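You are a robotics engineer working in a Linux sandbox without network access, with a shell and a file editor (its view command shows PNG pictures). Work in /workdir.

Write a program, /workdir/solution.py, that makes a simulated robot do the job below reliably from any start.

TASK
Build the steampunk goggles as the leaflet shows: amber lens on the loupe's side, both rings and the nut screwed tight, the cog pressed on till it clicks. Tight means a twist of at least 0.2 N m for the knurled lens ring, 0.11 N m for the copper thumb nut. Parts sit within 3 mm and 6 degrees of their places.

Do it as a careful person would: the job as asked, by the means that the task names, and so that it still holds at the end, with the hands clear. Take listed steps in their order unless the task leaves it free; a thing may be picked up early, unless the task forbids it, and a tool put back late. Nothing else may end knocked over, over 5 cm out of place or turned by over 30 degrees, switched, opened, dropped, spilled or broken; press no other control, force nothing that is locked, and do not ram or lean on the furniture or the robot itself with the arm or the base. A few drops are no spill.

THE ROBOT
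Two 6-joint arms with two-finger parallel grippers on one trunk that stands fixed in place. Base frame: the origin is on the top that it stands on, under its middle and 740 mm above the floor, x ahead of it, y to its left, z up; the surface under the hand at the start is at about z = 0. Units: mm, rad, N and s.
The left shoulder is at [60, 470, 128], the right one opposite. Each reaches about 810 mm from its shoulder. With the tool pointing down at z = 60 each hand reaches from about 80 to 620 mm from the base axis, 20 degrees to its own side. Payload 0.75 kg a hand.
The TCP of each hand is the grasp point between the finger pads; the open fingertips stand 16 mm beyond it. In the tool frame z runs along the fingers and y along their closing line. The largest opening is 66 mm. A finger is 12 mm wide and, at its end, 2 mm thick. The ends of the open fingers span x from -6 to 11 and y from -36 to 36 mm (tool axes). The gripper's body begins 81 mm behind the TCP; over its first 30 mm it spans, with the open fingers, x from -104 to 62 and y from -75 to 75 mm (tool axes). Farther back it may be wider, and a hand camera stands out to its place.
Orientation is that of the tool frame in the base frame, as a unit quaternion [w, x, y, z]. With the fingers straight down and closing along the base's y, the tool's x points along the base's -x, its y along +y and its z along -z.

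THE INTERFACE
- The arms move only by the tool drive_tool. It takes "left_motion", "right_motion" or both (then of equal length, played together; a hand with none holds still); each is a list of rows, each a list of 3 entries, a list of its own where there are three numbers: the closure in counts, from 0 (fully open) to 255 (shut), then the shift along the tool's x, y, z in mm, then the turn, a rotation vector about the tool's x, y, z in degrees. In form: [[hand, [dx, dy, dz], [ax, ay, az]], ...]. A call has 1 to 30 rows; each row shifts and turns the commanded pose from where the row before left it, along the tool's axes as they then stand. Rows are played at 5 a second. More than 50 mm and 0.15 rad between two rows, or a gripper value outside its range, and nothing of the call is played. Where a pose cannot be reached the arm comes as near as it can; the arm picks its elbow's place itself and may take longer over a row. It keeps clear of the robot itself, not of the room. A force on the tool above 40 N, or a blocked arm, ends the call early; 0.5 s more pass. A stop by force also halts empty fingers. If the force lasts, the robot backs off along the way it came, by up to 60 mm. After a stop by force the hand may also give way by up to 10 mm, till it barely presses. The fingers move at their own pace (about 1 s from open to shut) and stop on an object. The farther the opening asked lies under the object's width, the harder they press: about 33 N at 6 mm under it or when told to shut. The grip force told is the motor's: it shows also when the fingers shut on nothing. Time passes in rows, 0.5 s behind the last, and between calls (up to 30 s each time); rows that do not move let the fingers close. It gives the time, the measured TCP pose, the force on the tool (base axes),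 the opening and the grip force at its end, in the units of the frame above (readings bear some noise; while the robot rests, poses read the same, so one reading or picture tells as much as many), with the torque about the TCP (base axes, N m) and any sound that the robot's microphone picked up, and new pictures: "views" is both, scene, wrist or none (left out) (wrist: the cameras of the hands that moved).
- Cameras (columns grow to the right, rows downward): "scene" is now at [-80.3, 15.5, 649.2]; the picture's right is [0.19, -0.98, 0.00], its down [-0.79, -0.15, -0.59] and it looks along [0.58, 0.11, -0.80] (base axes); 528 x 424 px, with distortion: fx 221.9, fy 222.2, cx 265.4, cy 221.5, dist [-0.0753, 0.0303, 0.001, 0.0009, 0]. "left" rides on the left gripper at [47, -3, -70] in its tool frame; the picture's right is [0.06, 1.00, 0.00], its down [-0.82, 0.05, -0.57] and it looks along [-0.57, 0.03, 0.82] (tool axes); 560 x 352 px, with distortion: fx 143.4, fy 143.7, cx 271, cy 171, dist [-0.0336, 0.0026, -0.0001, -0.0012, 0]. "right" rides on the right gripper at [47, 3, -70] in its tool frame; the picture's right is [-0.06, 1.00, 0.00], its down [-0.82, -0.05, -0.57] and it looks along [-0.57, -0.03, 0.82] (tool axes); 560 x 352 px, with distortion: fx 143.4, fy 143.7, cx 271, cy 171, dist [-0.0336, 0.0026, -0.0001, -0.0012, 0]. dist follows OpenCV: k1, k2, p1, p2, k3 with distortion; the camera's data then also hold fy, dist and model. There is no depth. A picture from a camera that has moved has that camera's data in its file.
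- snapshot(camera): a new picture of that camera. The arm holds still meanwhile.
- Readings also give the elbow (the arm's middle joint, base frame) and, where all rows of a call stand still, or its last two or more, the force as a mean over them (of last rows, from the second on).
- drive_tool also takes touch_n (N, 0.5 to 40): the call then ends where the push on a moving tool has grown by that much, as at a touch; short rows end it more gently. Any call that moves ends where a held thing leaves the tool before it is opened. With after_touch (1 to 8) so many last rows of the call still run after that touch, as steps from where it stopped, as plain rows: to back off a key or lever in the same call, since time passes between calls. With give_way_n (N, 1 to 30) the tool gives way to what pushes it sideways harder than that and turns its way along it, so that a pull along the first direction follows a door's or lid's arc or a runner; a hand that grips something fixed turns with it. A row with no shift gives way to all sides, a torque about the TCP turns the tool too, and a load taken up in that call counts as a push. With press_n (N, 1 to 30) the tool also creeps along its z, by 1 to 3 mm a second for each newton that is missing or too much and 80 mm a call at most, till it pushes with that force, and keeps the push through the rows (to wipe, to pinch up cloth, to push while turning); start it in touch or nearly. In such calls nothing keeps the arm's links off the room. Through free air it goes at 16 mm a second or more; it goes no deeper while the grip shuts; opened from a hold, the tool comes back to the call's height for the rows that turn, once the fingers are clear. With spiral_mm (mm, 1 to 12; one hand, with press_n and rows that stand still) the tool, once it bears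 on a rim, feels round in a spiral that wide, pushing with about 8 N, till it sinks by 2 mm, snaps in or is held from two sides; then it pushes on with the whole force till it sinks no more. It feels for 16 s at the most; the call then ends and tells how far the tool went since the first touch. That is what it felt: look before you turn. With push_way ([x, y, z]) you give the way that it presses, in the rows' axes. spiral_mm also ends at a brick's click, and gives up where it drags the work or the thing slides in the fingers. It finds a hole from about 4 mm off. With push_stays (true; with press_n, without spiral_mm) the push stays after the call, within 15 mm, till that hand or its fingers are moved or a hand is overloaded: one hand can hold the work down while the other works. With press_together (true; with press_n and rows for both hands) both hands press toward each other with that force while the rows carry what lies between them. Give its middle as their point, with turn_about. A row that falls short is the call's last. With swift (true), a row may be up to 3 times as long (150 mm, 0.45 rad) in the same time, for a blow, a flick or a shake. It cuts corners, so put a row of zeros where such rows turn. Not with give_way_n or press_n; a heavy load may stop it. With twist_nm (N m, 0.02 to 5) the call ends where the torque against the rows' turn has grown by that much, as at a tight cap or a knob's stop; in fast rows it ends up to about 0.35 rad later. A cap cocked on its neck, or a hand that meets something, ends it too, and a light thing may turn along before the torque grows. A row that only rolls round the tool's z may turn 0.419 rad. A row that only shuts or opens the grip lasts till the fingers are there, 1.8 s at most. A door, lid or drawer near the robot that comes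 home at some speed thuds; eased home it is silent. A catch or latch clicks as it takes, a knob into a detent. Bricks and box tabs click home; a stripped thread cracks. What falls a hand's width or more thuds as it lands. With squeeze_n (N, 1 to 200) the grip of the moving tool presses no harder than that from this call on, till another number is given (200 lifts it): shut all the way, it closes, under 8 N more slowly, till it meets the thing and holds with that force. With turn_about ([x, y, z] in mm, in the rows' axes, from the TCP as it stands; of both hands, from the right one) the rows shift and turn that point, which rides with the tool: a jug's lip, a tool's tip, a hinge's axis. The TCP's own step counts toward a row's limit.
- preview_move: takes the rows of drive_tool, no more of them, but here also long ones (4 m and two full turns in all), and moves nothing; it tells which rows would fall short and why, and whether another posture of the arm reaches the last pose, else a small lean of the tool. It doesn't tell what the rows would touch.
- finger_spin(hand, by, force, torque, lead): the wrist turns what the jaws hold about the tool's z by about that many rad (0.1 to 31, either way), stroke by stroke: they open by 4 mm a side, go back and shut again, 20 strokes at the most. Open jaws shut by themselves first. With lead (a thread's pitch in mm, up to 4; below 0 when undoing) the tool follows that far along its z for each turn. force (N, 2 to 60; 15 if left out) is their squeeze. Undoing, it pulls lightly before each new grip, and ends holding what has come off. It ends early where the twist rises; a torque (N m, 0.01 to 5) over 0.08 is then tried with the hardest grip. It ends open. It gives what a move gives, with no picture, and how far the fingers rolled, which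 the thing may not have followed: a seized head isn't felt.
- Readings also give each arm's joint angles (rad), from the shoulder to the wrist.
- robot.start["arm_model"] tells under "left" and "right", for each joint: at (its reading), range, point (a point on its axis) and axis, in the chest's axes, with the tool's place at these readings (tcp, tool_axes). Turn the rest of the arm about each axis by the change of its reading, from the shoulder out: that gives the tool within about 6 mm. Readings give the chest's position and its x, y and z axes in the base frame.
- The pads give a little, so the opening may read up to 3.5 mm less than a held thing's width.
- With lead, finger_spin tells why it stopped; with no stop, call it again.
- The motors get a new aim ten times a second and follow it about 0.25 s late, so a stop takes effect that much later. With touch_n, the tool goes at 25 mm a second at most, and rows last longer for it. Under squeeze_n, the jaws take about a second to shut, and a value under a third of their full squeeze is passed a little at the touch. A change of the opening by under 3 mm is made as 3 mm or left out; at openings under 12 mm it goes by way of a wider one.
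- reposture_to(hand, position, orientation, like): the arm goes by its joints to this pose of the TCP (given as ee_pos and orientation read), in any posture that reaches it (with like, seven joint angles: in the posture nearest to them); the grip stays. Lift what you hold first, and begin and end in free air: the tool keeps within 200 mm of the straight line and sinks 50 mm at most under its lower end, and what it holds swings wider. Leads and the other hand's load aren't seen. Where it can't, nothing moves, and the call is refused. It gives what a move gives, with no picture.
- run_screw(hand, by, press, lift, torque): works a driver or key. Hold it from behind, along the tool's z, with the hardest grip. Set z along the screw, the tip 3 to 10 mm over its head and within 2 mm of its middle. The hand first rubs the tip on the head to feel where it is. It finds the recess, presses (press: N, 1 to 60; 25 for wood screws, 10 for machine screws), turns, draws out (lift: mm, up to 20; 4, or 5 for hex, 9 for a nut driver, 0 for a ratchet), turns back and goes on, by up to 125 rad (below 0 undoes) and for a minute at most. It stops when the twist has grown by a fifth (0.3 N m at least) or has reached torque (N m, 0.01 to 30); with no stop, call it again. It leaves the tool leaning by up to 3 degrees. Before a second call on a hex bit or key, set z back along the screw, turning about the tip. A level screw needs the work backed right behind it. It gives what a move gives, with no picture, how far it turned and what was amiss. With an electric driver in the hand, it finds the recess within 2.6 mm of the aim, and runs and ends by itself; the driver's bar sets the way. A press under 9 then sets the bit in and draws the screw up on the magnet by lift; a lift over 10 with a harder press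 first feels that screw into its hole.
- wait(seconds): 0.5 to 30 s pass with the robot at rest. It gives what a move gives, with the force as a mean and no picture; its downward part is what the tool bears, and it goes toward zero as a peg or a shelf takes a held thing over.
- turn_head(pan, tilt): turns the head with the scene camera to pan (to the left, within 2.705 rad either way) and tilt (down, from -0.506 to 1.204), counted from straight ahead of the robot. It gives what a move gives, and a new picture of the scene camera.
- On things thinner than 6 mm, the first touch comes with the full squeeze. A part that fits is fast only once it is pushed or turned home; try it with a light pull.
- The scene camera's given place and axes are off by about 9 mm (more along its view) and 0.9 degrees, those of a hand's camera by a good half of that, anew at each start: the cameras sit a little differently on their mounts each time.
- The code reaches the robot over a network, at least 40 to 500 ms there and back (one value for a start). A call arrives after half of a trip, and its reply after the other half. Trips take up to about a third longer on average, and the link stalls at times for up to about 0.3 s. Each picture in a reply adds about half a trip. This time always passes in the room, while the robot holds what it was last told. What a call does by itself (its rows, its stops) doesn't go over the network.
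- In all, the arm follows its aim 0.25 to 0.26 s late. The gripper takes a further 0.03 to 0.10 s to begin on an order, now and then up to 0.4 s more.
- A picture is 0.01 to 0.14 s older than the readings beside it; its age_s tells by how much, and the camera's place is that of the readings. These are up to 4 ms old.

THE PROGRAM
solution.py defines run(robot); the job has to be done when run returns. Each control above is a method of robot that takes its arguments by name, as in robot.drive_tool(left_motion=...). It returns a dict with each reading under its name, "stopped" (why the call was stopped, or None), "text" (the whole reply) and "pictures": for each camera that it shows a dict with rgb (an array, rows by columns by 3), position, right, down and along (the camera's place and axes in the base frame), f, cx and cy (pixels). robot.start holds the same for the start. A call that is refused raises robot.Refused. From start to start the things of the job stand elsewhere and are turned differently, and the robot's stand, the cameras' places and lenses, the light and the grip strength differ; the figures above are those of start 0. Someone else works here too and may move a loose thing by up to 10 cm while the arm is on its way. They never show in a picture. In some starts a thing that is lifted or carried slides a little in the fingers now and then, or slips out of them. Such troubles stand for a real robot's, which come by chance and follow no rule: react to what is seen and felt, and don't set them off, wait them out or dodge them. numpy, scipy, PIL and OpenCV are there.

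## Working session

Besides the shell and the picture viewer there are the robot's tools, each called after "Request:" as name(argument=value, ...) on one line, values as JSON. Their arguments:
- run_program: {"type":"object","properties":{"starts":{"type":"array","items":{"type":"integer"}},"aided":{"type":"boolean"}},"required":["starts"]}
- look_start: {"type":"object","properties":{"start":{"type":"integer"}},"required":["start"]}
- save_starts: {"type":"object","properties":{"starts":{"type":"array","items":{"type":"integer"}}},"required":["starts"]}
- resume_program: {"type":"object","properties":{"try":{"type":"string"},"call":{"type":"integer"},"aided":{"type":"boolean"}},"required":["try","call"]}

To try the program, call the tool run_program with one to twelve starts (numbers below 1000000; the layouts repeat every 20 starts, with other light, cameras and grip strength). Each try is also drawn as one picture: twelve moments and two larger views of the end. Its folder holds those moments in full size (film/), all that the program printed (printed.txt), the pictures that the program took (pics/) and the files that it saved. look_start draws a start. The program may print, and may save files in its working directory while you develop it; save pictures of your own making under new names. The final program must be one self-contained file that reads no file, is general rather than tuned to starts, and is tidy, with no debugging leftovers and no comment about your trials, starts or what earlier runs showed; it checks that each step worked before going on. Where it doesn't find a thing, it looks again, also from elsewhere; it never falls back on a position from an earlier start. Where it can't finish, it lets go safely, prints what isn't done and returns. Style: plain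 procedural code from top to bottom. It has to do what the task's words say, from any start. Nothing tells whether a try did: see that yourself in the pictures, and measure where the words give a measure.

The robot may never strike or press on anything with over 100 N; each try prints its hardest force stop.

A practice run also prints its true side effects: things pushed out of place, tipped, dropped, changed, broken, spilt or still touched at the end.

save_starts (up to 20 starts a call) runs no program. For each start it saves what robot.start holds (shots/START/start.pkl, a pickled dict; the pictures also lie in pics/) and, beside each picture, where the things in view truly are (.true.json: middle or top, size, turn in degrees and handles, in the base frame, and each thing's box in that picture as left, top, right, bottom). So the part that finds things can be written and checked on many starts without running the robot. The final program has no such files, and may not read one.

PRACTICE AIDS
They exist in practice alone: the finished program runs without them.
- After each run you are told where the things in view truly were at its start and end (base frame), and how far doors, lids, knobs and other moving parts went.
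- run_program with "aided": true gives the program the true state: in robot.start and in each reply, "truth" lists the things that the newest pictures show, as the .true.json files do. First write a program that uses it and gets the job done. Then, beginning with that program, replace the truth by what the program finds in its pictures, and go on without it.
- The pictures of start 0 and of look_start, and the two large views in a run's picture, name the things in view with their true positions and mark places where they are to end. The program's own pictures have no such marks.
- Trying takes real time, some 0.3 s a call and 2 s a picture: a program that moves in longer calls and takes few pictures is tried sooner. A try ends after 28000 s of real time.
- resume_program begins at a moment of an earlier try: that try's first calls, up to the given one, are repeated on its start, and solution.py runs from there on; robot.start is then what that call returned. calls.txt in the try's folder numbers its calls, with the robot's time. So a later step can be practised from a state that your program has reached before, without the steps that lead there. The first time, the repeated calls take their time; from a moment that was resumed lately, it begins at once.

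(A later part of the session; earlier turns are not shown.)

```bash
cd /workdir; ls; wc -l src/*.py dev/*.py; cat src/a_head.py src/b_arm.py
```

```text
__pycache__
dev
pics
runs
shots
solution.py
src
start0
v
   88 src/a_head.py
  218 src/b_arm.py
  199 src/c_edges.py
  145 src/d_calib.py
   87 src/e_shapes.py
   30 dev/base0.py
   40 dev/c1.py
   25 dev/c2.py
   31 dev/c3.py
   21 dev/c4.py
   28 dev/c5.py
   40 dev/c6.py
   37 dev/dbg.py
   36 dev/e1.py
   18 dev/e2.py
   49 dev/e3.py
   55 dev/e4.py
   78 dev/e5.py
   33 dev/f1.py
   35 dev/k1.py
   24 dev/k2.py
   12 dev/k3.py
   14 dev/k4.py
   10 dev/k5.py
   21 dev/kin.py
   63 dev/lib3.py
   37 dev/load.py
    9 dev/mont.py
    9 dev/show.py
    9 dev/t1.py
   16 dev/t2.py
    4 dev/v1.py
   14 dev/v2.py
   18 dev/v3.py
   80 dev/vis0.py
 1633 total
"""Builds the steampunk goggles: lenses, rings, spacer, loupe, thumb nut and cog, in the leaflet's order.

Lengths are in mm, angles in rad. A pose is a 4 x 4 matrix in the base frame. Each arm is first calibrated against
the board with its own camera; parts are located by fitting their outlines to the edges in the pictures.
"""
from types import SimpleNamespace

import cv2
import numpy as np
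from scipy.ndimage import gaussian_filter1d

HANDS = ("left", "right")
SIDE = {"left": 1.0, "right": -1.0}
UP = np.array([0.0, 0.0, 1.0])
inv, norm = np.linalg.inv, np.linalg.norm

S = SimpleNamespace()  # what is known of the robot and the table; filled by run()


class Trouble(Exception):
    """A step did not work."""


# ---------------------------------------------------------------- poses

def pose(rotation=np.eye(3), position=(0, 0, 0)):
    T = np.eye(4)
    T[:3, :3], T[:3, 3] = rotation, position
    return T


def shift(x=0.0, y=0.0, z=0.0):
    return pose(position=(x, y, z))


def turn(x=0.0, y=0.0, z=0.0):
    return pose(cv2.Rodrigues(np.array([x, y, z], float))[0])


def twist(v):
    """Pose of six numbers: a shift and a rotation vector."""
    return shift(*v[:3]) @ turn(*v[3:6])


def rotvec(T):
    R = T[:3, :3]
    axis = np.array([R[2, 1] - R[1, 2], R[0, 2] - R[2, 0], R[1, 0] - R[0, 1]]) / 2
    sine, cosine = norm(axis), (np.trace(R) - 1) / 2
    if sine < 1e-6:
        return axis if cosine > 0 else cv2.Rodrigues(R.copy())[0].ravel()
    return axis * np.arctan2(sine, cosine) / sine


def untwist(T):
    return np.r_[T[:3, 3], rotvec(T)]


def apply(T, points):
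    return np.asarray(points, float) @ T[:3, :3].T + T[:3, 3]


def heading(T):
    return np.arctan2(T[1, 0], T[0, 0])


def wrap(angle):
    return (angle + np.pi) % (2 * np.pi) - np.pi


def unit(v):
    return np.asarray(v, float) / max(norm(v), 1e-9)


def lean(T):
    """Angle of a pose's z axis from the vertical, up or down."""
    return np.arccos(min(abs(T[2, 2]), 1.0))


def hand_down(position, yaw=0.0):
    """Tool pose with the fingers straight down; at yaw 0 they close along y and the camera looks ahead."""
    return shift(*position) @ turn(z=yaw) @ pose(np.diag([-1.0, 1.0, -1.0]))


def derivative(function, x, step=1e-5):
    here = function(x)
    return here, np.array([(function(x + d) - here) / step for d in np.eye(len(x)) * step]).T


# ---------------------------------------------------------------- the arms

JOINT_LOW = np.array([-3.0, -1.7, 0.62, -3.0, -1.75, -2.95])
JOINT_HIGH = np.array([3.0, 1.2, 2.9, 3.0, 2.1, 2.95])
# Spread of what is calibrated: joint offsets, the camera's mount, the arm's foot on the table.
CALIBRATION_SPREAD = np.array([.02, .015, .015, .04, .04, .04, 5, 5, 12, .006, .006, .006, 12, 12, 4, .006, .006, .02])
FINGERTIP = 16.0  # beyond the TCP
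OPEN = 66.0
WRIST = np.array([False, False, False, True, True, False])
STICKING = np.array([0.002, 0.0012, 0.003, 0, 0, 0.005])  # smaller steps than these are not asked of the joints
STIFFNESS = np.array([43.0, 265.0, 227.0, 10.0, 37.0, 10.0])  # N m / rad


def forward(hand, q):
    """Pose of the TCP as the motors read it."""
    s = -SIDE[hand]
    c, n = np.cos(q * [s, 1, 1, s, 1, s]), np.sin(q * [s, 1, 1, s, 1, s])
    about = [np.array([[c[j], 0, n[j]], [0, 1, 0], [-n[j], 0, c[j]]] if j in (1, 2, 4) else
                      [[c[j], -n[j], 0], [n[j], c[j], 0], [0, 0, 1]]) for j in range(6)]
    upper = about[0] @ about[1]
    fore = upper @ about[2]
    end = fore @ about[3] @ about[4] @ about[5]
    return pose(end, np.array([60, 470 * SIDE[hand], 128]) + upper @ [59.55, 0, 300] + fore[:, 2] * 300
                + end[:, 2] * 199.75)


def backward(hand, T, roll=0.0):
    """Joint angles (elbow up, last joint nearest to roll) for a read pose; a pose too far gives a stretched arm."""
    s = -SIDE[hand]
    wrist = T[:3, 3] - 199.75 * T[:3, 2] - [60, 470 * SIDE[hand], 128]
    upper, bend = np.hypot(59.55, 300), np.arctan2(59.55, 300)
    elbow = np.arccos(np.clip((wrist @ wrist - upper ** 2 - 300 ** 2) / (600 * upper), -1, 1))
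    raised = np.arctan2(np.hypot(*wrist[:2]), wrist[2]) - np.arctan2(300 * np.sin(elbow), upper + 300 * np.cos(elbow))
    q = np.array([s * np.arctan2(wrist[1], wrist[0]), raised - bend, elbow + bend, 0, 0, 0])
    R = forward(hand, q)[:3, :3].T @ T[:3, :3]
    q[3:] = s * np.arctan2(R[1, 2], R[0, 2]), np.arccos(np.clip(R[2, 2], -1, 1)), s * np.arctan2(R[2, 1], -R[2, 0])
    q[5] = roll + wrap(q[5] - roll)
    return q


def true_pose(hand, q, calibration=None):
    c = S.arm[hand].calibration if calibration is None else calibration
    return twist(c[12:]) @ forward(hand, q + c[:6])


def mount(hand, calibration=None):
    """Pose of the hand's camera in the tool frame."""
    c = S.arm[hand].calibration if calibration is None else calibration
    return nominal_mount(hand) @ twist(c[6:12])


def nominal_mount(hand):
    return turn(z=-0.06 * SIDE[hand]) @ shift(47.2, 0, -70.05) @ turn(y=-0.6124) @ turn(z=np.pi / 2)


def joints_for(hand, T, roll=0.0):
    """The joint readings at which the tool truly is at T."""
    c = S.arm[hand].calibration
    return backward(hand, inv(twist(c[12:])) @ T, roll) - c[:6]


def reachable(hand, T):
    q = joints_for(hand, T)
    return bool(np.all(q > JOINT_LOW) and np.all(q < JOINT_HIGH) and q[4] > 0.25)


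def joints(hand):
    w, x, y, z = unit(S.reply[hand + "_orientation"])
    half = np.arctan2(norm([x, y, z]), w)
    T = twist(np.r_[S.reply[hand + "_ee_pos"], unit([x, y, z]) * 2 * half])
    return backward(hand, T, S.reply[hand + "_joint angles"][6])


def tool(hand):
    return true_pose(hand, joints(hand))


def opening(hand):
    return S.reply[hand + "_gripper_width"]


def call(name, **arguments):
    S.reply = getattr(S.robot, name)(**arguments)
    return S.reply


def rows_through(hand, path):
    """drive_tool rows that lead the commanded pose through a path of joint angles."""
    arm, rows = S.arm[hand], []
    for q in path:
        start, span = arm.aim, q - arm.aim
        here = forward(hand, start)
        length = sum(norm(forward(hand, start + span * (k + 1) / 4)[:3, 3] - forward(hand, start + span * k / 4)[:3, 3])
                     for k in range(4))
        angle = norm(rotvec(inv(here) @ forward(hand, start + span / 20))) * 20
        count = int(max(1, np.ceil(length / 38), np.ceil(angle / (0.3 if norm(span[:5]) < 1e-9 else 0.125))))
        for k in range(count):
            there = forward(hand, start + span * (k + 1) / count)
            step = untwist(inv(here) @ there)
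            rows.append([arm.closure, step[:3].tolist(), np.degrees(step[3:]).tolist()])
            here = there
        arm.aim = q.copy()
    return rows


def drive(hand, path, **options):
    """Plays a path of joint angles. Returns why it ended early, or None."""
    rows = rows_through(hand, path)
    for first in range(0, len(rows), 30):
        reply = call("drive_tool", **{hand + "_motion": rows[first:first + 30]}, **options)
        early = reply["stopped"] or ("out of reach" if "out of reach" in reply["text"] else None)
        if early:
            S.arm[hand].aim, S.arm[hand].adrift = joints(hand), True
            return early
    return None


def line_to(hand, target):
    """Joint path along which the TCP goes straight from the commanded pose to the target's joint angles."""
    start = S.arm[hand].aim
    a, b = forward(hand, start)[:3, 3], forward(hand, target)[:3, 3]
    count = int(max(1, np.ceil(norm(b - a) / 34)))
    path = []
    for t in np.arange(1, count) / count:
        between = start + t * (target - start)
        path.append(backward(hand, pose(forward(hand, between)[:3, :3], a + t * (b - a)), between[5]))
    return path + [target]


def move(hand, T):
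    """Goes straight to about T."""
    arm, before = S.arm[hand], joints(hand)
    target = joints_for(hand, T)
    early = drive(hand, line_to(hand, target + friction_lead(arm, np.sign(target - before))))
    if early:
        raise Trouble(f"the {hand} hand was held up: {early}")


def anchor(hand):
    """Makes the commanded pose known exactly, by giving it once in absolute terms. For free air only."""
    arm = S.arm[hand]
    q = joints(hand) + friction_lead(arm, np.zeros(6))
    T = forward(hand, q)
    half = rotvec(T) / 2
    call("reposture_to", hand=hand, position=T[:3, 3].tolist(), like=np.insert(q, 2, 0).tolist(),
         orientation=[float(np.cos(norm(half)))] + (unit(half) * np.sin(norm(half))).tolist())
    arm.aim, arm.adrift = q, False


def friction_lead(arm, way):
    """How far the command has to lie beyond each joint to move it in the given direction, or to let it rest."""
    return np.where(way > 0, arm.lead[1], np.where(way < 0, arm.lead[0], arm.lead.mean(axis=0)))


def miss(hand, T):
    """Shift and turn, in the base frame, from the fingertips to where they would be with the tool at T."""
    here = tool(hand)
    return apply(T, [0, 0, FINGERTIP]) - apply(here, [0, 0, FINGERTIP]), rotvec(T @ inv(here))


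def steer(hand, T, push=0.0, free=True, **options):
    """One servo step toward T, pushing down with some newtons.

    The stiff joints are led on by their friction, which is learnt in free air; the wrist makes up for what they
    are too sticky to do. A small roll and back keeps the robot from passing over a tiny step.
    """
    arm, before = S.arm[hand], joints(hand)
    target = joints_for(hand, T, before[5])
    way = np.sign(target - before) * (abs(target - before) > STICKING)
    if push:
        way[1] = 1
    expected = np.where((way != 0) | WRIST, target, before)
    tip, J = derivative(lambda q: apply(true_pose(hand, q), [0, 0, FINGERTIP]), expected)
    expected[WRIST] += np.linalg.lstsq(J[:, WRIST], apply(T, [0, 0, FINGERTIP]) - tip, rcond=None)[0]
    load = np.array([0, push, max(push - 3, 0), push, push, 0]) * -J[2] / 1000
    command = expected + friction_lead(arm, way * ~WRIST) + load / STIFFNESS
    early = drive(hand, [command + [0, 0, 0, 0, 0, 0.03], command, command], **options)
    if free and not early:
        short = 0.4 * np.clip(expected - joints(hand), -0.008, 0.008)
        arm.lead += np.array([(way < 0) | WRIST, (way > 0) | WRIST]) * short
        arm.lead[1] = np.clip(arm.lead[1], arm.lead[0], arm.lead[0] + 0.04)
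    return early


def settle(hand, T, across=1.0, up=1.5, tries=10):
    """Brings the tool to T in free air. Tells whether it got within the tolerances."""
    if norm(miss(hand, T)[0]) > 12 or norm(miss(hand, T)[1]) > 0.1:
        move(hand, T)
    for _ in range(tries):
        gap, angle = miss(hand, T)
        if norm(gap[:2]) < across and abs(gap[2]) < up and norm(angle) < 0.025:
            return True
        early = steer(hand, T)
        if early:
            raise Trouble(f"the {hand} hand was held up: {early}")
    return False


def lower(hand, T, limit, step=1.5):
    """Goes straight down to T step by step, pushing with up to limit N where it is held up. Gives the height left."""
    push, left = 0.0, -miss(hand, T)[0][2]
    for _ in range(80):
        if left < 0.4 or push > limit:
            break
        if steer(hand, shift(z=max(left - step, 0)) @ T, push, free=False):
            break
        sunk = left + miss(hand, T)[0][2]
        left -= sunk
        push = push + 1 + 0.3 * push if sunk < 0.35 else max(push - 0.7 * sunk, 0)
    return left


def grip(hand, width, **options):
    """Sets the opening while the arm stands still."""
    S.arm[hand].closure = int(np.clip(round(255 * (1 - width / OPEN)), 0, 255))
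    drive(hand, [S.arm[hand].aim] * 2, **options)
```

```bash
cd /workdir; cat src/c_edges.py src/d_calib.py
```

```text
# ---------------------------------------------------------------- pictures and edges
# An edge sample is a row of nine numbers: a point, its tangent (the inside lies to the left), and the weights of
# red, green and blue by which the outside is brighter (zeros: any step in colour counts).

def project(view, points):
    """Pixels of points given in the camera's frame."""
    depth = np.maximum(points[..., 2], 1e-3)
    x, y = points[..., 0] / depth, points[..., 1] / depth
    k1, k2, p1, p2, k3 = view.distortion
    r = np.minimum(x * x + y * y, 9.0)
    radial = 1 + r * (k1 + r * (k2 + r * k3))
    return np.stack([view.fx * (x * radial + 2 * p1 * x * y + p2 * (r + 2 * x * x)) + view.cx,
                     view.fy * (y * radial + p1 * (r + 2 * y * y) + 2 * p2 * x * y) + view.cy], axis=-1)


def sample(image, pixels, method=cv2.INTER_LINEAR):
    grid = np.clip(pixels, -50, 2000).astype(np.float32)
    found = cv2.remap(image, grid.reshape(len(grid), -1, 2), None, method)
    return found.reshape(pixels.shape[:-1] + image.shape[2:])


def slopes(rgb, blur):
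    smooth = cv2.GaussianBlur(rgb, (0, 0), blur)
    return cv2.Scharr(smooth, -1, 1, 0) / 32, cv2.Scharr(smooth, -1, 0, 1) / 32


def make_view(picture, hand=None):
    u, _, vt = np.linalg.svd(np.column_stack([picture["right"], picture["down"], picture["along"]]))
    rgb = picture["rgb"].astype(np.float32)
    view = SimpleNamespace(rgb=rgb, fine=slopes(rgb, 0.6), coarse=slopes(rgb, 2.5), hand=hand,
                           fx=picture["f"], fy=picture.get("fy", picture["f"]), cx=picture["cx"], cy=picture["cy"],
                           distortion=picture.get("dist", np.zeros(5)), pose=pose(u @ vt, picture["position"]),
                           clear=np.pad(np.ones(np.array(rgb.shape[:2]) - 6, np.uint8), 3))
    if hand:
        view.q = backward(hand, view.pose @ inv(nominal_mount(hand)))
        view.opening = opening(hand)
        update_view(view)
    return view


def update_view(view):
    """Gives a hand's picture its calibrated pose and masks the fingers."""
    view.tool = true_pose(view.hand, view.q)
    view.pose = view.tool @ mount(view.hand)
    view.open = np.pad(np.ones(np.array(view.rgb.shape[:2]) - 6, np.uint8), 3)
    view.clear = view.open.copy()
    for side in (1, -1):
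        rim = (FINGER_RIM + [0, view.opening / 2, 0]) * [1, side, 1]
        pixels = project(view, apply(inv(mount(view.hand)), rim))
        edge = view.cx + 400 * side
        cover(view, np.vstack([[[edge, pixels[0, 1] - 10]], pixels, [[pixels[-1, 0], 400], [edge, 400]]]))
    view.clear[325:] = 0


def cover(view, polygon, margin=2):
    corners = [np.round(polygon).astype(np.int32)]
    cv2.fillPoly(view.clear, corners, 0)
    cv2.polylines(view.clear, corners, True, 0, 2 * margin + 1)


def snapshot(hand):
    reply = S.robot.snapshot(camera=hand)
    return make_view(reply["pictures"][hand], hand)


def straight(a, b, spacing=2.0, brighter=(0, 0, 0)):
    a, b = np.array(a, float), np.array(b, float)
    count = max(2, int(norm(b - a) / spacing))
    points = a + ((np.arange(count) + 0.5) / count)[:, None] * (b - a)
    return np.column_stack([points, np.tile(np.r_[unit(b - a), brighter], (count, 1))])


def circle(radius, z, x=0.0, y=0.0, brighter=(0, 0, 0)):
    count = int(12 + 1.8 * radius)
    a = np.arange(count) * 2 * np.pi / count
    return np.column_stack([x + radius * np.cos(a), y + radius * np.sin(a), np.full(count, z),
                            -np.sin(a), np.cos(a), np.zeros(count), np.tile(brighter, (count, 1))])


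def rectangle(half_x, half_y, z, spacing, brighter=(0, 0, 0)):
    corners = [(half_x, half_y, z), (-half_x, half_y, z), (-half_x, -half_y, z), (half_x, -half_y, z)]
    return np.vstack([straight(corners[k], corners[(k + 1) % 4], spacing, brighter) for k in range(4)])


def outline(shape, eye):
    """The edge samples of a shape that can be seen from an eye given in the shape's frame."""
    edges = [shape.edges]
    for x, y, radius, _, low, high in shape.tubes:
        toward = eye[:2] - [x, y]
        if high - low > 5 and norm(toward) > radius:
            for side in (1, -1):
                a = np.arctan2(toward[1], toward[0]) + side * np.arccos(radius / norm(toward))
                foot = [x + radius * np.cos(a), y + radius * np.sin(a)]
                edges.append(straight(foot + [low], foot + [high], 1.5)[::side] * [1, 1, 1, side, side, side, 1, 1, 1])
    edges = np.vstack(edges)
    return edges[~hidden(shape.tubes, edges[:, :3], eye)]


def hidden(tubes, points, eye):
    """Which points lie behind one of the upright tubes (x, y, outer radius, inner radius, low, high)."""
    behind = np.zeros(len(points), bool)
    ray = eye - points
    rise = np.where(abs(ray[:, 2]) < 1e-6, 1e-6, ray[:, 2])
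    for x, y, outer, inner, low, high in tubes:
        ends = np.sort([(low + 0.2 - points[:, 2]) / rise, (high - 0.2 - points[:, 2]) / rise], axis=0).clip(0, 1)
        start = points[:, :2] - [x, y]
        closest = np.clip(-(start * ray[:, :2]).sum(1) / (ray[:, :2] ** 2).sum(1), ends[0], ends[1])
        near, first, last = (norm(start + t[:, None] * ray[:, :2], axis=1) for t in (closest, ends[0], ends[1]))
        behind |= (ends[1] > ends[0]) & (near < outer - 0.25) & (np.maximum(first, last) > inner + 0.25)
    return behind


def in_picture(view, T, edges):
    """Pixels, outward normals and visibility of edge samples under one or many poses in the camera's frame."""
    turned = np.swapaxes(T[..., :3, :3], -1, -2)
    points = edges[:, :3] @ turned + T[..., None, :3, 3]
    pixels = project(view, points)
    tangent = project(view, points + 0.05 * edges[:, 3:6] @ turned) - pixels
    tangent /= norm(tangent, axis=-1, keepdims=True) + 1e-12
    seen = (sample(view.clear, pixels, cv2.INTER_NEAREST) > 0) & (norm(points[..., :2], axis=-1) < 2.8 * points[..., 2])
    return pixels, tangent[..., ::-1] * [-1, 1], seen


def contrast(gradient, pixels, normals, brighter):
    """Steepness of the step in colour across the edges."""
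    step = sample(gradient[0], pixels) * normals[..., :1] + sample(gradient[1], pixels) * normals[..., 1:]
    return np.where(brighter.any(axis=-1), (step * brighter).sum(-1).clip(0), norm(step, axis=-1))


def evidence(view, poses, edges, coarse, strong):
    """How well the picture bears out the edges under each of many poses in the camera's frame."""
    pixels, normals, seen = in_picture(view, poses, edges)
    steep = contrast(view.coarse if coarse else view.fine, pixels, normals, edges[:, 6:])
    return (seen * steep / (steep + strong * (0.35 if coarse else 1))).sum(-1) / (seen.sum(-1) + 0.15 * len(edges))


def match(view, T, edges, reach, strong):
    """Looks for the picture's edge along each sample's normal. Gives samples, pixels found, normals, weights."""
    pixels, normals, seen = in_picture(view, T, edges)
    edges, pixels, normals = edges[seen], pixels[seen], normals[seen]
    if not len(edges):
        return edges, pixels, normals, np.zeros(0)
    offsets = np.arange(-reach - 1, reach + 1.1, 0.5)
    track = pixels[:, None] + offsets[:, None] * normals[:, None]
    steep = contrast(view.fine, track, normals[:, None], edges[:, None, 6:])
    steep = gaussian_filter1d(steep, 2.5 if reach > 5 else 0.8, axis=1)
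    peak = np.pad((steep[:, 1:-1] > steep[:, :-2]) & (steep[:, 1:-1] >= steep[:, 2:]), ((0, 0), (1, 1)))
    merit = peak * sample(view.clear, track, cv2.INTER_NEAREST) * steep * np.exp(-(offsets / reach) ** 2)
    best, rows = merit.argmax(axis=1).clip(1, len(offsets) - 2), np.arange(len(edges))
    a, b, c = steep[rows, best - 1], steep[rows, best], steep[rows, best + 1]
    offset = offsets[best] + 0.5 * np.clip(0.5 * (a - c) / np.minimum(a - 2 * b + c, -1e-6), -1, 1)
    return edges, pixels + offset[:, None] * normals, normals, (merit.max(axis=1) > 0) * b * b / (b * b + strong ** 2)


def fit(views, shape, relative, covariance, start, reaches):
    """Refines x so that the shape, at the poses relative(x) in the views' camera frames, lies on their edges."""
    x, prior = np.array(start, float), inv(covariance)
    for reach in reaches:
        matches = [match(view, T, outline(shape, inv(T)[:3, 3]), reach, shape.strong)
                   for view, T in zip(views, relative(x))]
        weight = np.concatenate([m[3] for m in matches])

        def distances(v):
            return np.concatenate([((project(view, apply(T, m[0][:, :3])) - m[1]) * m[2]).sum(1)
                                   for view, T, m in zip(views, relative(v), matches)])
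        scale = max(0.15 * reach, 0.4)
        off, J = derivative(distances, x)
        for _ in range(4):
            w = weight / (1 + (off / scale) ** 2) / (2 * scale) ** 2
            information = J.T @ (w[:, None] * J)
            step = -np.linalg.solve(information + prior, J.T @ (w * off) + prior @ x)
            x, off = x + step, off + J @ step
    support = (weight / (1 + (off / 0.7) ** 4)).sum()
    return SimpleNamespace(x=x, information=information, support=support, quality=support / max(len(weight), 20),
                           surprise=x @ prior @ x)


def locate(views, shape, relative, covariance, guesses=200, refined=3):
    """Like fit, but from the best of many guesses that are drawn with the covariance."""
    draws = S.random.multivariate_normal(np.zeros(len(covariance)), covariance, guesses)
    draws[0] = 0
    poses = np.array([relative(x) for x in draws])
    score, scatter = 0, 0
    for k, view in enumerate(views):
        edges = outline(shape, inv(poses[0, k])[:3, 3])
        pixels, _, seen = in_picture(view, poses[:20, k], edges)
        scatter = max(scatter, np.median(norm(pixels[1:] - pixels[0], axis=-1)[:, seen[0]]) if seen[0].any() else 0)
        score = score + evidence(view, poses[:, k], edges, scatter > shape.blurred_from, shape.strong)
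    reaches = [r for r in (16, 10, 6, 4) if r < min(scatter, shape.widest_reach)] + [3, 2, 1.5, 1.5]
    starts = draws[np.argsort(-score)[:refined]]
    return max((fit(views, shape, relative, covariance, x, reaches) for x in starts),
               key=lambda found: found.quality - 0.002 * found.surprise)


def make_shape(edges, tubes=(), strong=15.0, blurred_from=6.0, widest_reach=5.0):
    return SimpleNamespace(edges=np.vstack(edges), tubes=list(tubes), strong=strong, blurred_from=blurred_from,
                           widest_reach=widest_reach)


# ---------------------------------------------------------------- calibration against the board

BOARD_HALF, BOARD_TOP = np.array([100.0, 310.0]), 9.0
MAT_HALF, MAT_TOP = np.array([55.0, 130.0]), 10.0
BOARD = make_shape([rectangle(*BOARD_HALF, BOARD_TOP, 6, (-0.4, -1.6, -1.2)),
                    rectangle(*MAT_HALF, MAT_TOP, 3, (0.5, 0.4, 0.1))], strong=8, blurred_from=3, widest_reach=20)
# A finger's outline as its camera sees it, with y from the finger's inner face: from the back, over the tip, inward.
FINGER_RIM = np.array([[22, 26, -45], [15.3, 12.8, -15], [9, 0.1, 15], [-2.3, 0.2, 13], [-22.8, 5.9, -42], [-40, 8, -70]])


def finger_shape(width):
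    edges = []
    for side in (1, -1):
        back, tip, pad, root = (FINGER_RIM[1:5] + [0, width / 2, 0]) * [1, side, 1]
        for a, b in ((back, tip), (pad, root)):
            edges.append(straight(*(a, b)[::side], 1.5, (0.4, 0.4, 0.2)))
    return make_shape(edges, strong=12, blurred_from=3, widest_reach=20)


def find_board(view):
    """Pose of the board from the scene camera, whose picture is thereby given a pose that agrees with it."""
    guesses = np.array([shift(x, y) @ turn(z=yaw) for x in range(110, 400, 10) for y in range(-180, 181, 10)
                        for yaw in np.radians(np.arange(-16, 17, 4))])
    score = np.concatenate([evidence(view, inv(view.pose) @ batch, BOARD.edges[::3], True, BOARD.strong)
                            for batch in np.array_split(guesses, 10)])
    spread = np.diag(np.array([15, 15, 20, 0.03, 0.03, 0.05]) ** 2)
    best = None
    for guess in guesses[np.argsort(-score)[:4]]:
        found = fit([view], BOARD, lambda x: [inv(view.pose) @ guess @ twist(x)], spread, np.zeros(6), (8, 6, 4, 3, 2, 2))
        if best is None or found.quality > best[0]:
            best = found.quality, guess @ twist(found.x)
    if best[0] < 0.35:
        return None
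    eye, seen = view.pose[:3, 3], best[1]
    board = shift(*(eye + (seen[:3, 3] - eye) * eye[2] / (eye[2] - seen[2, 3]))) @ turn(z=heading(seen))
    view.pose = board @ inv(seen) @ view.pose
    return board


def predicted(hand, sighting, calibration):
    """The camera's pose under a calibration: in the base frame for a sighting of the board, else in the tool's."""
    if sighting.q is None:
        return mount(hand, calibration)
    return true_pose(hand, sighting.q, calibration) @ mount(hand, calibration)


def recalibrate(hand):
    arm = S.arm[hand]

    def misfit(z):
        return np.concatenate([s.scale @ untwist(inv(s.pose) @ predicted(hand, s, z * CALIBRATION_SPREAD))
                               for s in arm.sightings])
    z = arm.calibration / CALIBRATION_SPREAD
    off, J = derivative(misfit, z, 1e-4)
    for tolerance in (30, 10, 3, 3):
        w = np.repeat(1 / (1 + (off.reshape(-1, 6) ** 2).mean(1) / tolerance ** 2), 6)
        information = J.T @ (w[:, None] * J) + np.eye(len(z))
        z = z - np.linalg.solve(information, J.T @ (w * off) + z)
        off = misfit(z)
    arm.calibration = z * CALIBRATION_SPREAD
    arm.doubt = inv(information) * np.outer(CALIBRATION_SPREAD, CALIBRATION_SPREAD)
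    arm.agreeing = sum(s.q is not None and e < 2.5 for s, e in zip(arm.sightings, np.sqrt((off.reshape(-1, 6) ** 2).mean(1))))


def sight(view, fingers=False):
    """Measures where a hand's camera is, on the board or on the fingers, and improves the arm's calibration."""
    hand, arm = view.hand, S.arm[view.hand]
    sighting = SimpleNamespace(q=None if fingers else view.q)
    expected = predicted(hand, sighting, arm.calibration)
    _, J = derivative(lambda c: untwist(inv(expected) @ predicted(hand, sighting, c)), arm.calibration)
    floor = np.diag(np.array([0.3, 0.3, 0.3, 0.0015, 0.0015, 0.0015]) ** 2)
    if fingers:
        view.clear = view.open
    shape, place = (finger_shape(view.opening), np.eye(4)) if fingers else (BOARD, S.board)
    found = locate([view], shape, lambda x: [inv(expected @ twist(x)) @ place], 2 * J @ arm.doubt @ J.T + 9 * floor)
    good = found.quality > 0.5 and found.support > 50
    if good:
        sighting.pose = expected @ twist(found.x)
        noise = inv(found.information + 1e-6 * np.eye(6)) + floor
        sighting.scale = np.linalg.cholesky(inv(noise)).T
        arm.sightings.append(sighting)
        recalibrate(hand)
    update_view(view)
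    return good


def new_arm(hand):
    return SimpleNamespace(aim=joints(hand), closure=0, calibration=np.zeros(18), doubt=np.diag(CALIBRATION_SPREAD ** 2),
                           sightings=[], agreeing=0, holding=None, adrift=True,
                           lead=np.array([[-.005, -.030, -.015, 0, 0, -.005], [.006, -.005, -.003, 0, 0, .005]]))


def park(hand):
    """Takes a hand up and to its own side, out of the way of the other and of the scene camera."""
    here = tool(hand)
    if here[2, 3] < 110:
        move(hand, shift(z=120 - here[2, 3]) @ here)
    move(hand, hand_down([270, 450 * SIDE[hand], 220]))
    if S.arm[hand].adrift:
        anchor(hand)


def scene_view(pan=0.0):
    return make_view(call("turn_head", pan=pan, tilt=1.1)["pictures"]["scene"])


def survey(hand):
    """Pictures of the hand's half of the table from varied postures; they also calibrate the arm."""
    side, views = SIDE[hand], []
    #        ahead, outward, height, yaw toward the middle, pitch forward, roll outward (degrees)
    stations = ((40, 110, 150, 0, 0, 0), (70, 130, 150, 0, 25, 0), (70, 300, 150, 25, 25, 0), (0, 300, 150, 0, -10, 0),
                (20, 270, 150, 80, 0, -10), (30, 130, 140, 80, 10, 12), (20, 60, 135, 0, -14, -10),
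                (40, 70, 130, -60, 0, -12), (40, 20, 120, 20, 8, -8))
    for ahead, outward, height, yaw, pitch, roll in stations:
        position = [max(S.board[0, 3], 190) + ahead, side * outward, height]
        tilt = turn(y=-np.radians(pitch)) @ turn(x=side * np.radians(roll))
        T = shift(*position) @ tilt @ hand_down([0, 0, 0], -side * np.radians(yaw))
        if not reachable(hand, T):
            continue
        move(hand, T)
        views.append(snapshot(hand))
        if len(views) <= 4:
            sight(views[-1], fingers=True)
        sight(views[-1])
    for view in views:
        if not any(s.q is view.q for s in S.arm[hand].sightings):
            sight(view)
    for view in views:
        update_view(view)
    return views


def begin(robot):
    S.robot, S.reply, S.random = robot, robot.start, np.random.default_rng(0)
    S.arm = {hand: new_arm(hand) for hand in HANDS}
    for hand in HANDS:
        park(hand)
    S.scene = scene_view()
    S.board = find_board(S.scene)
    S.views = []
    for hand in HANDS:
        S.views += survey(hand)
        park(hand)
```

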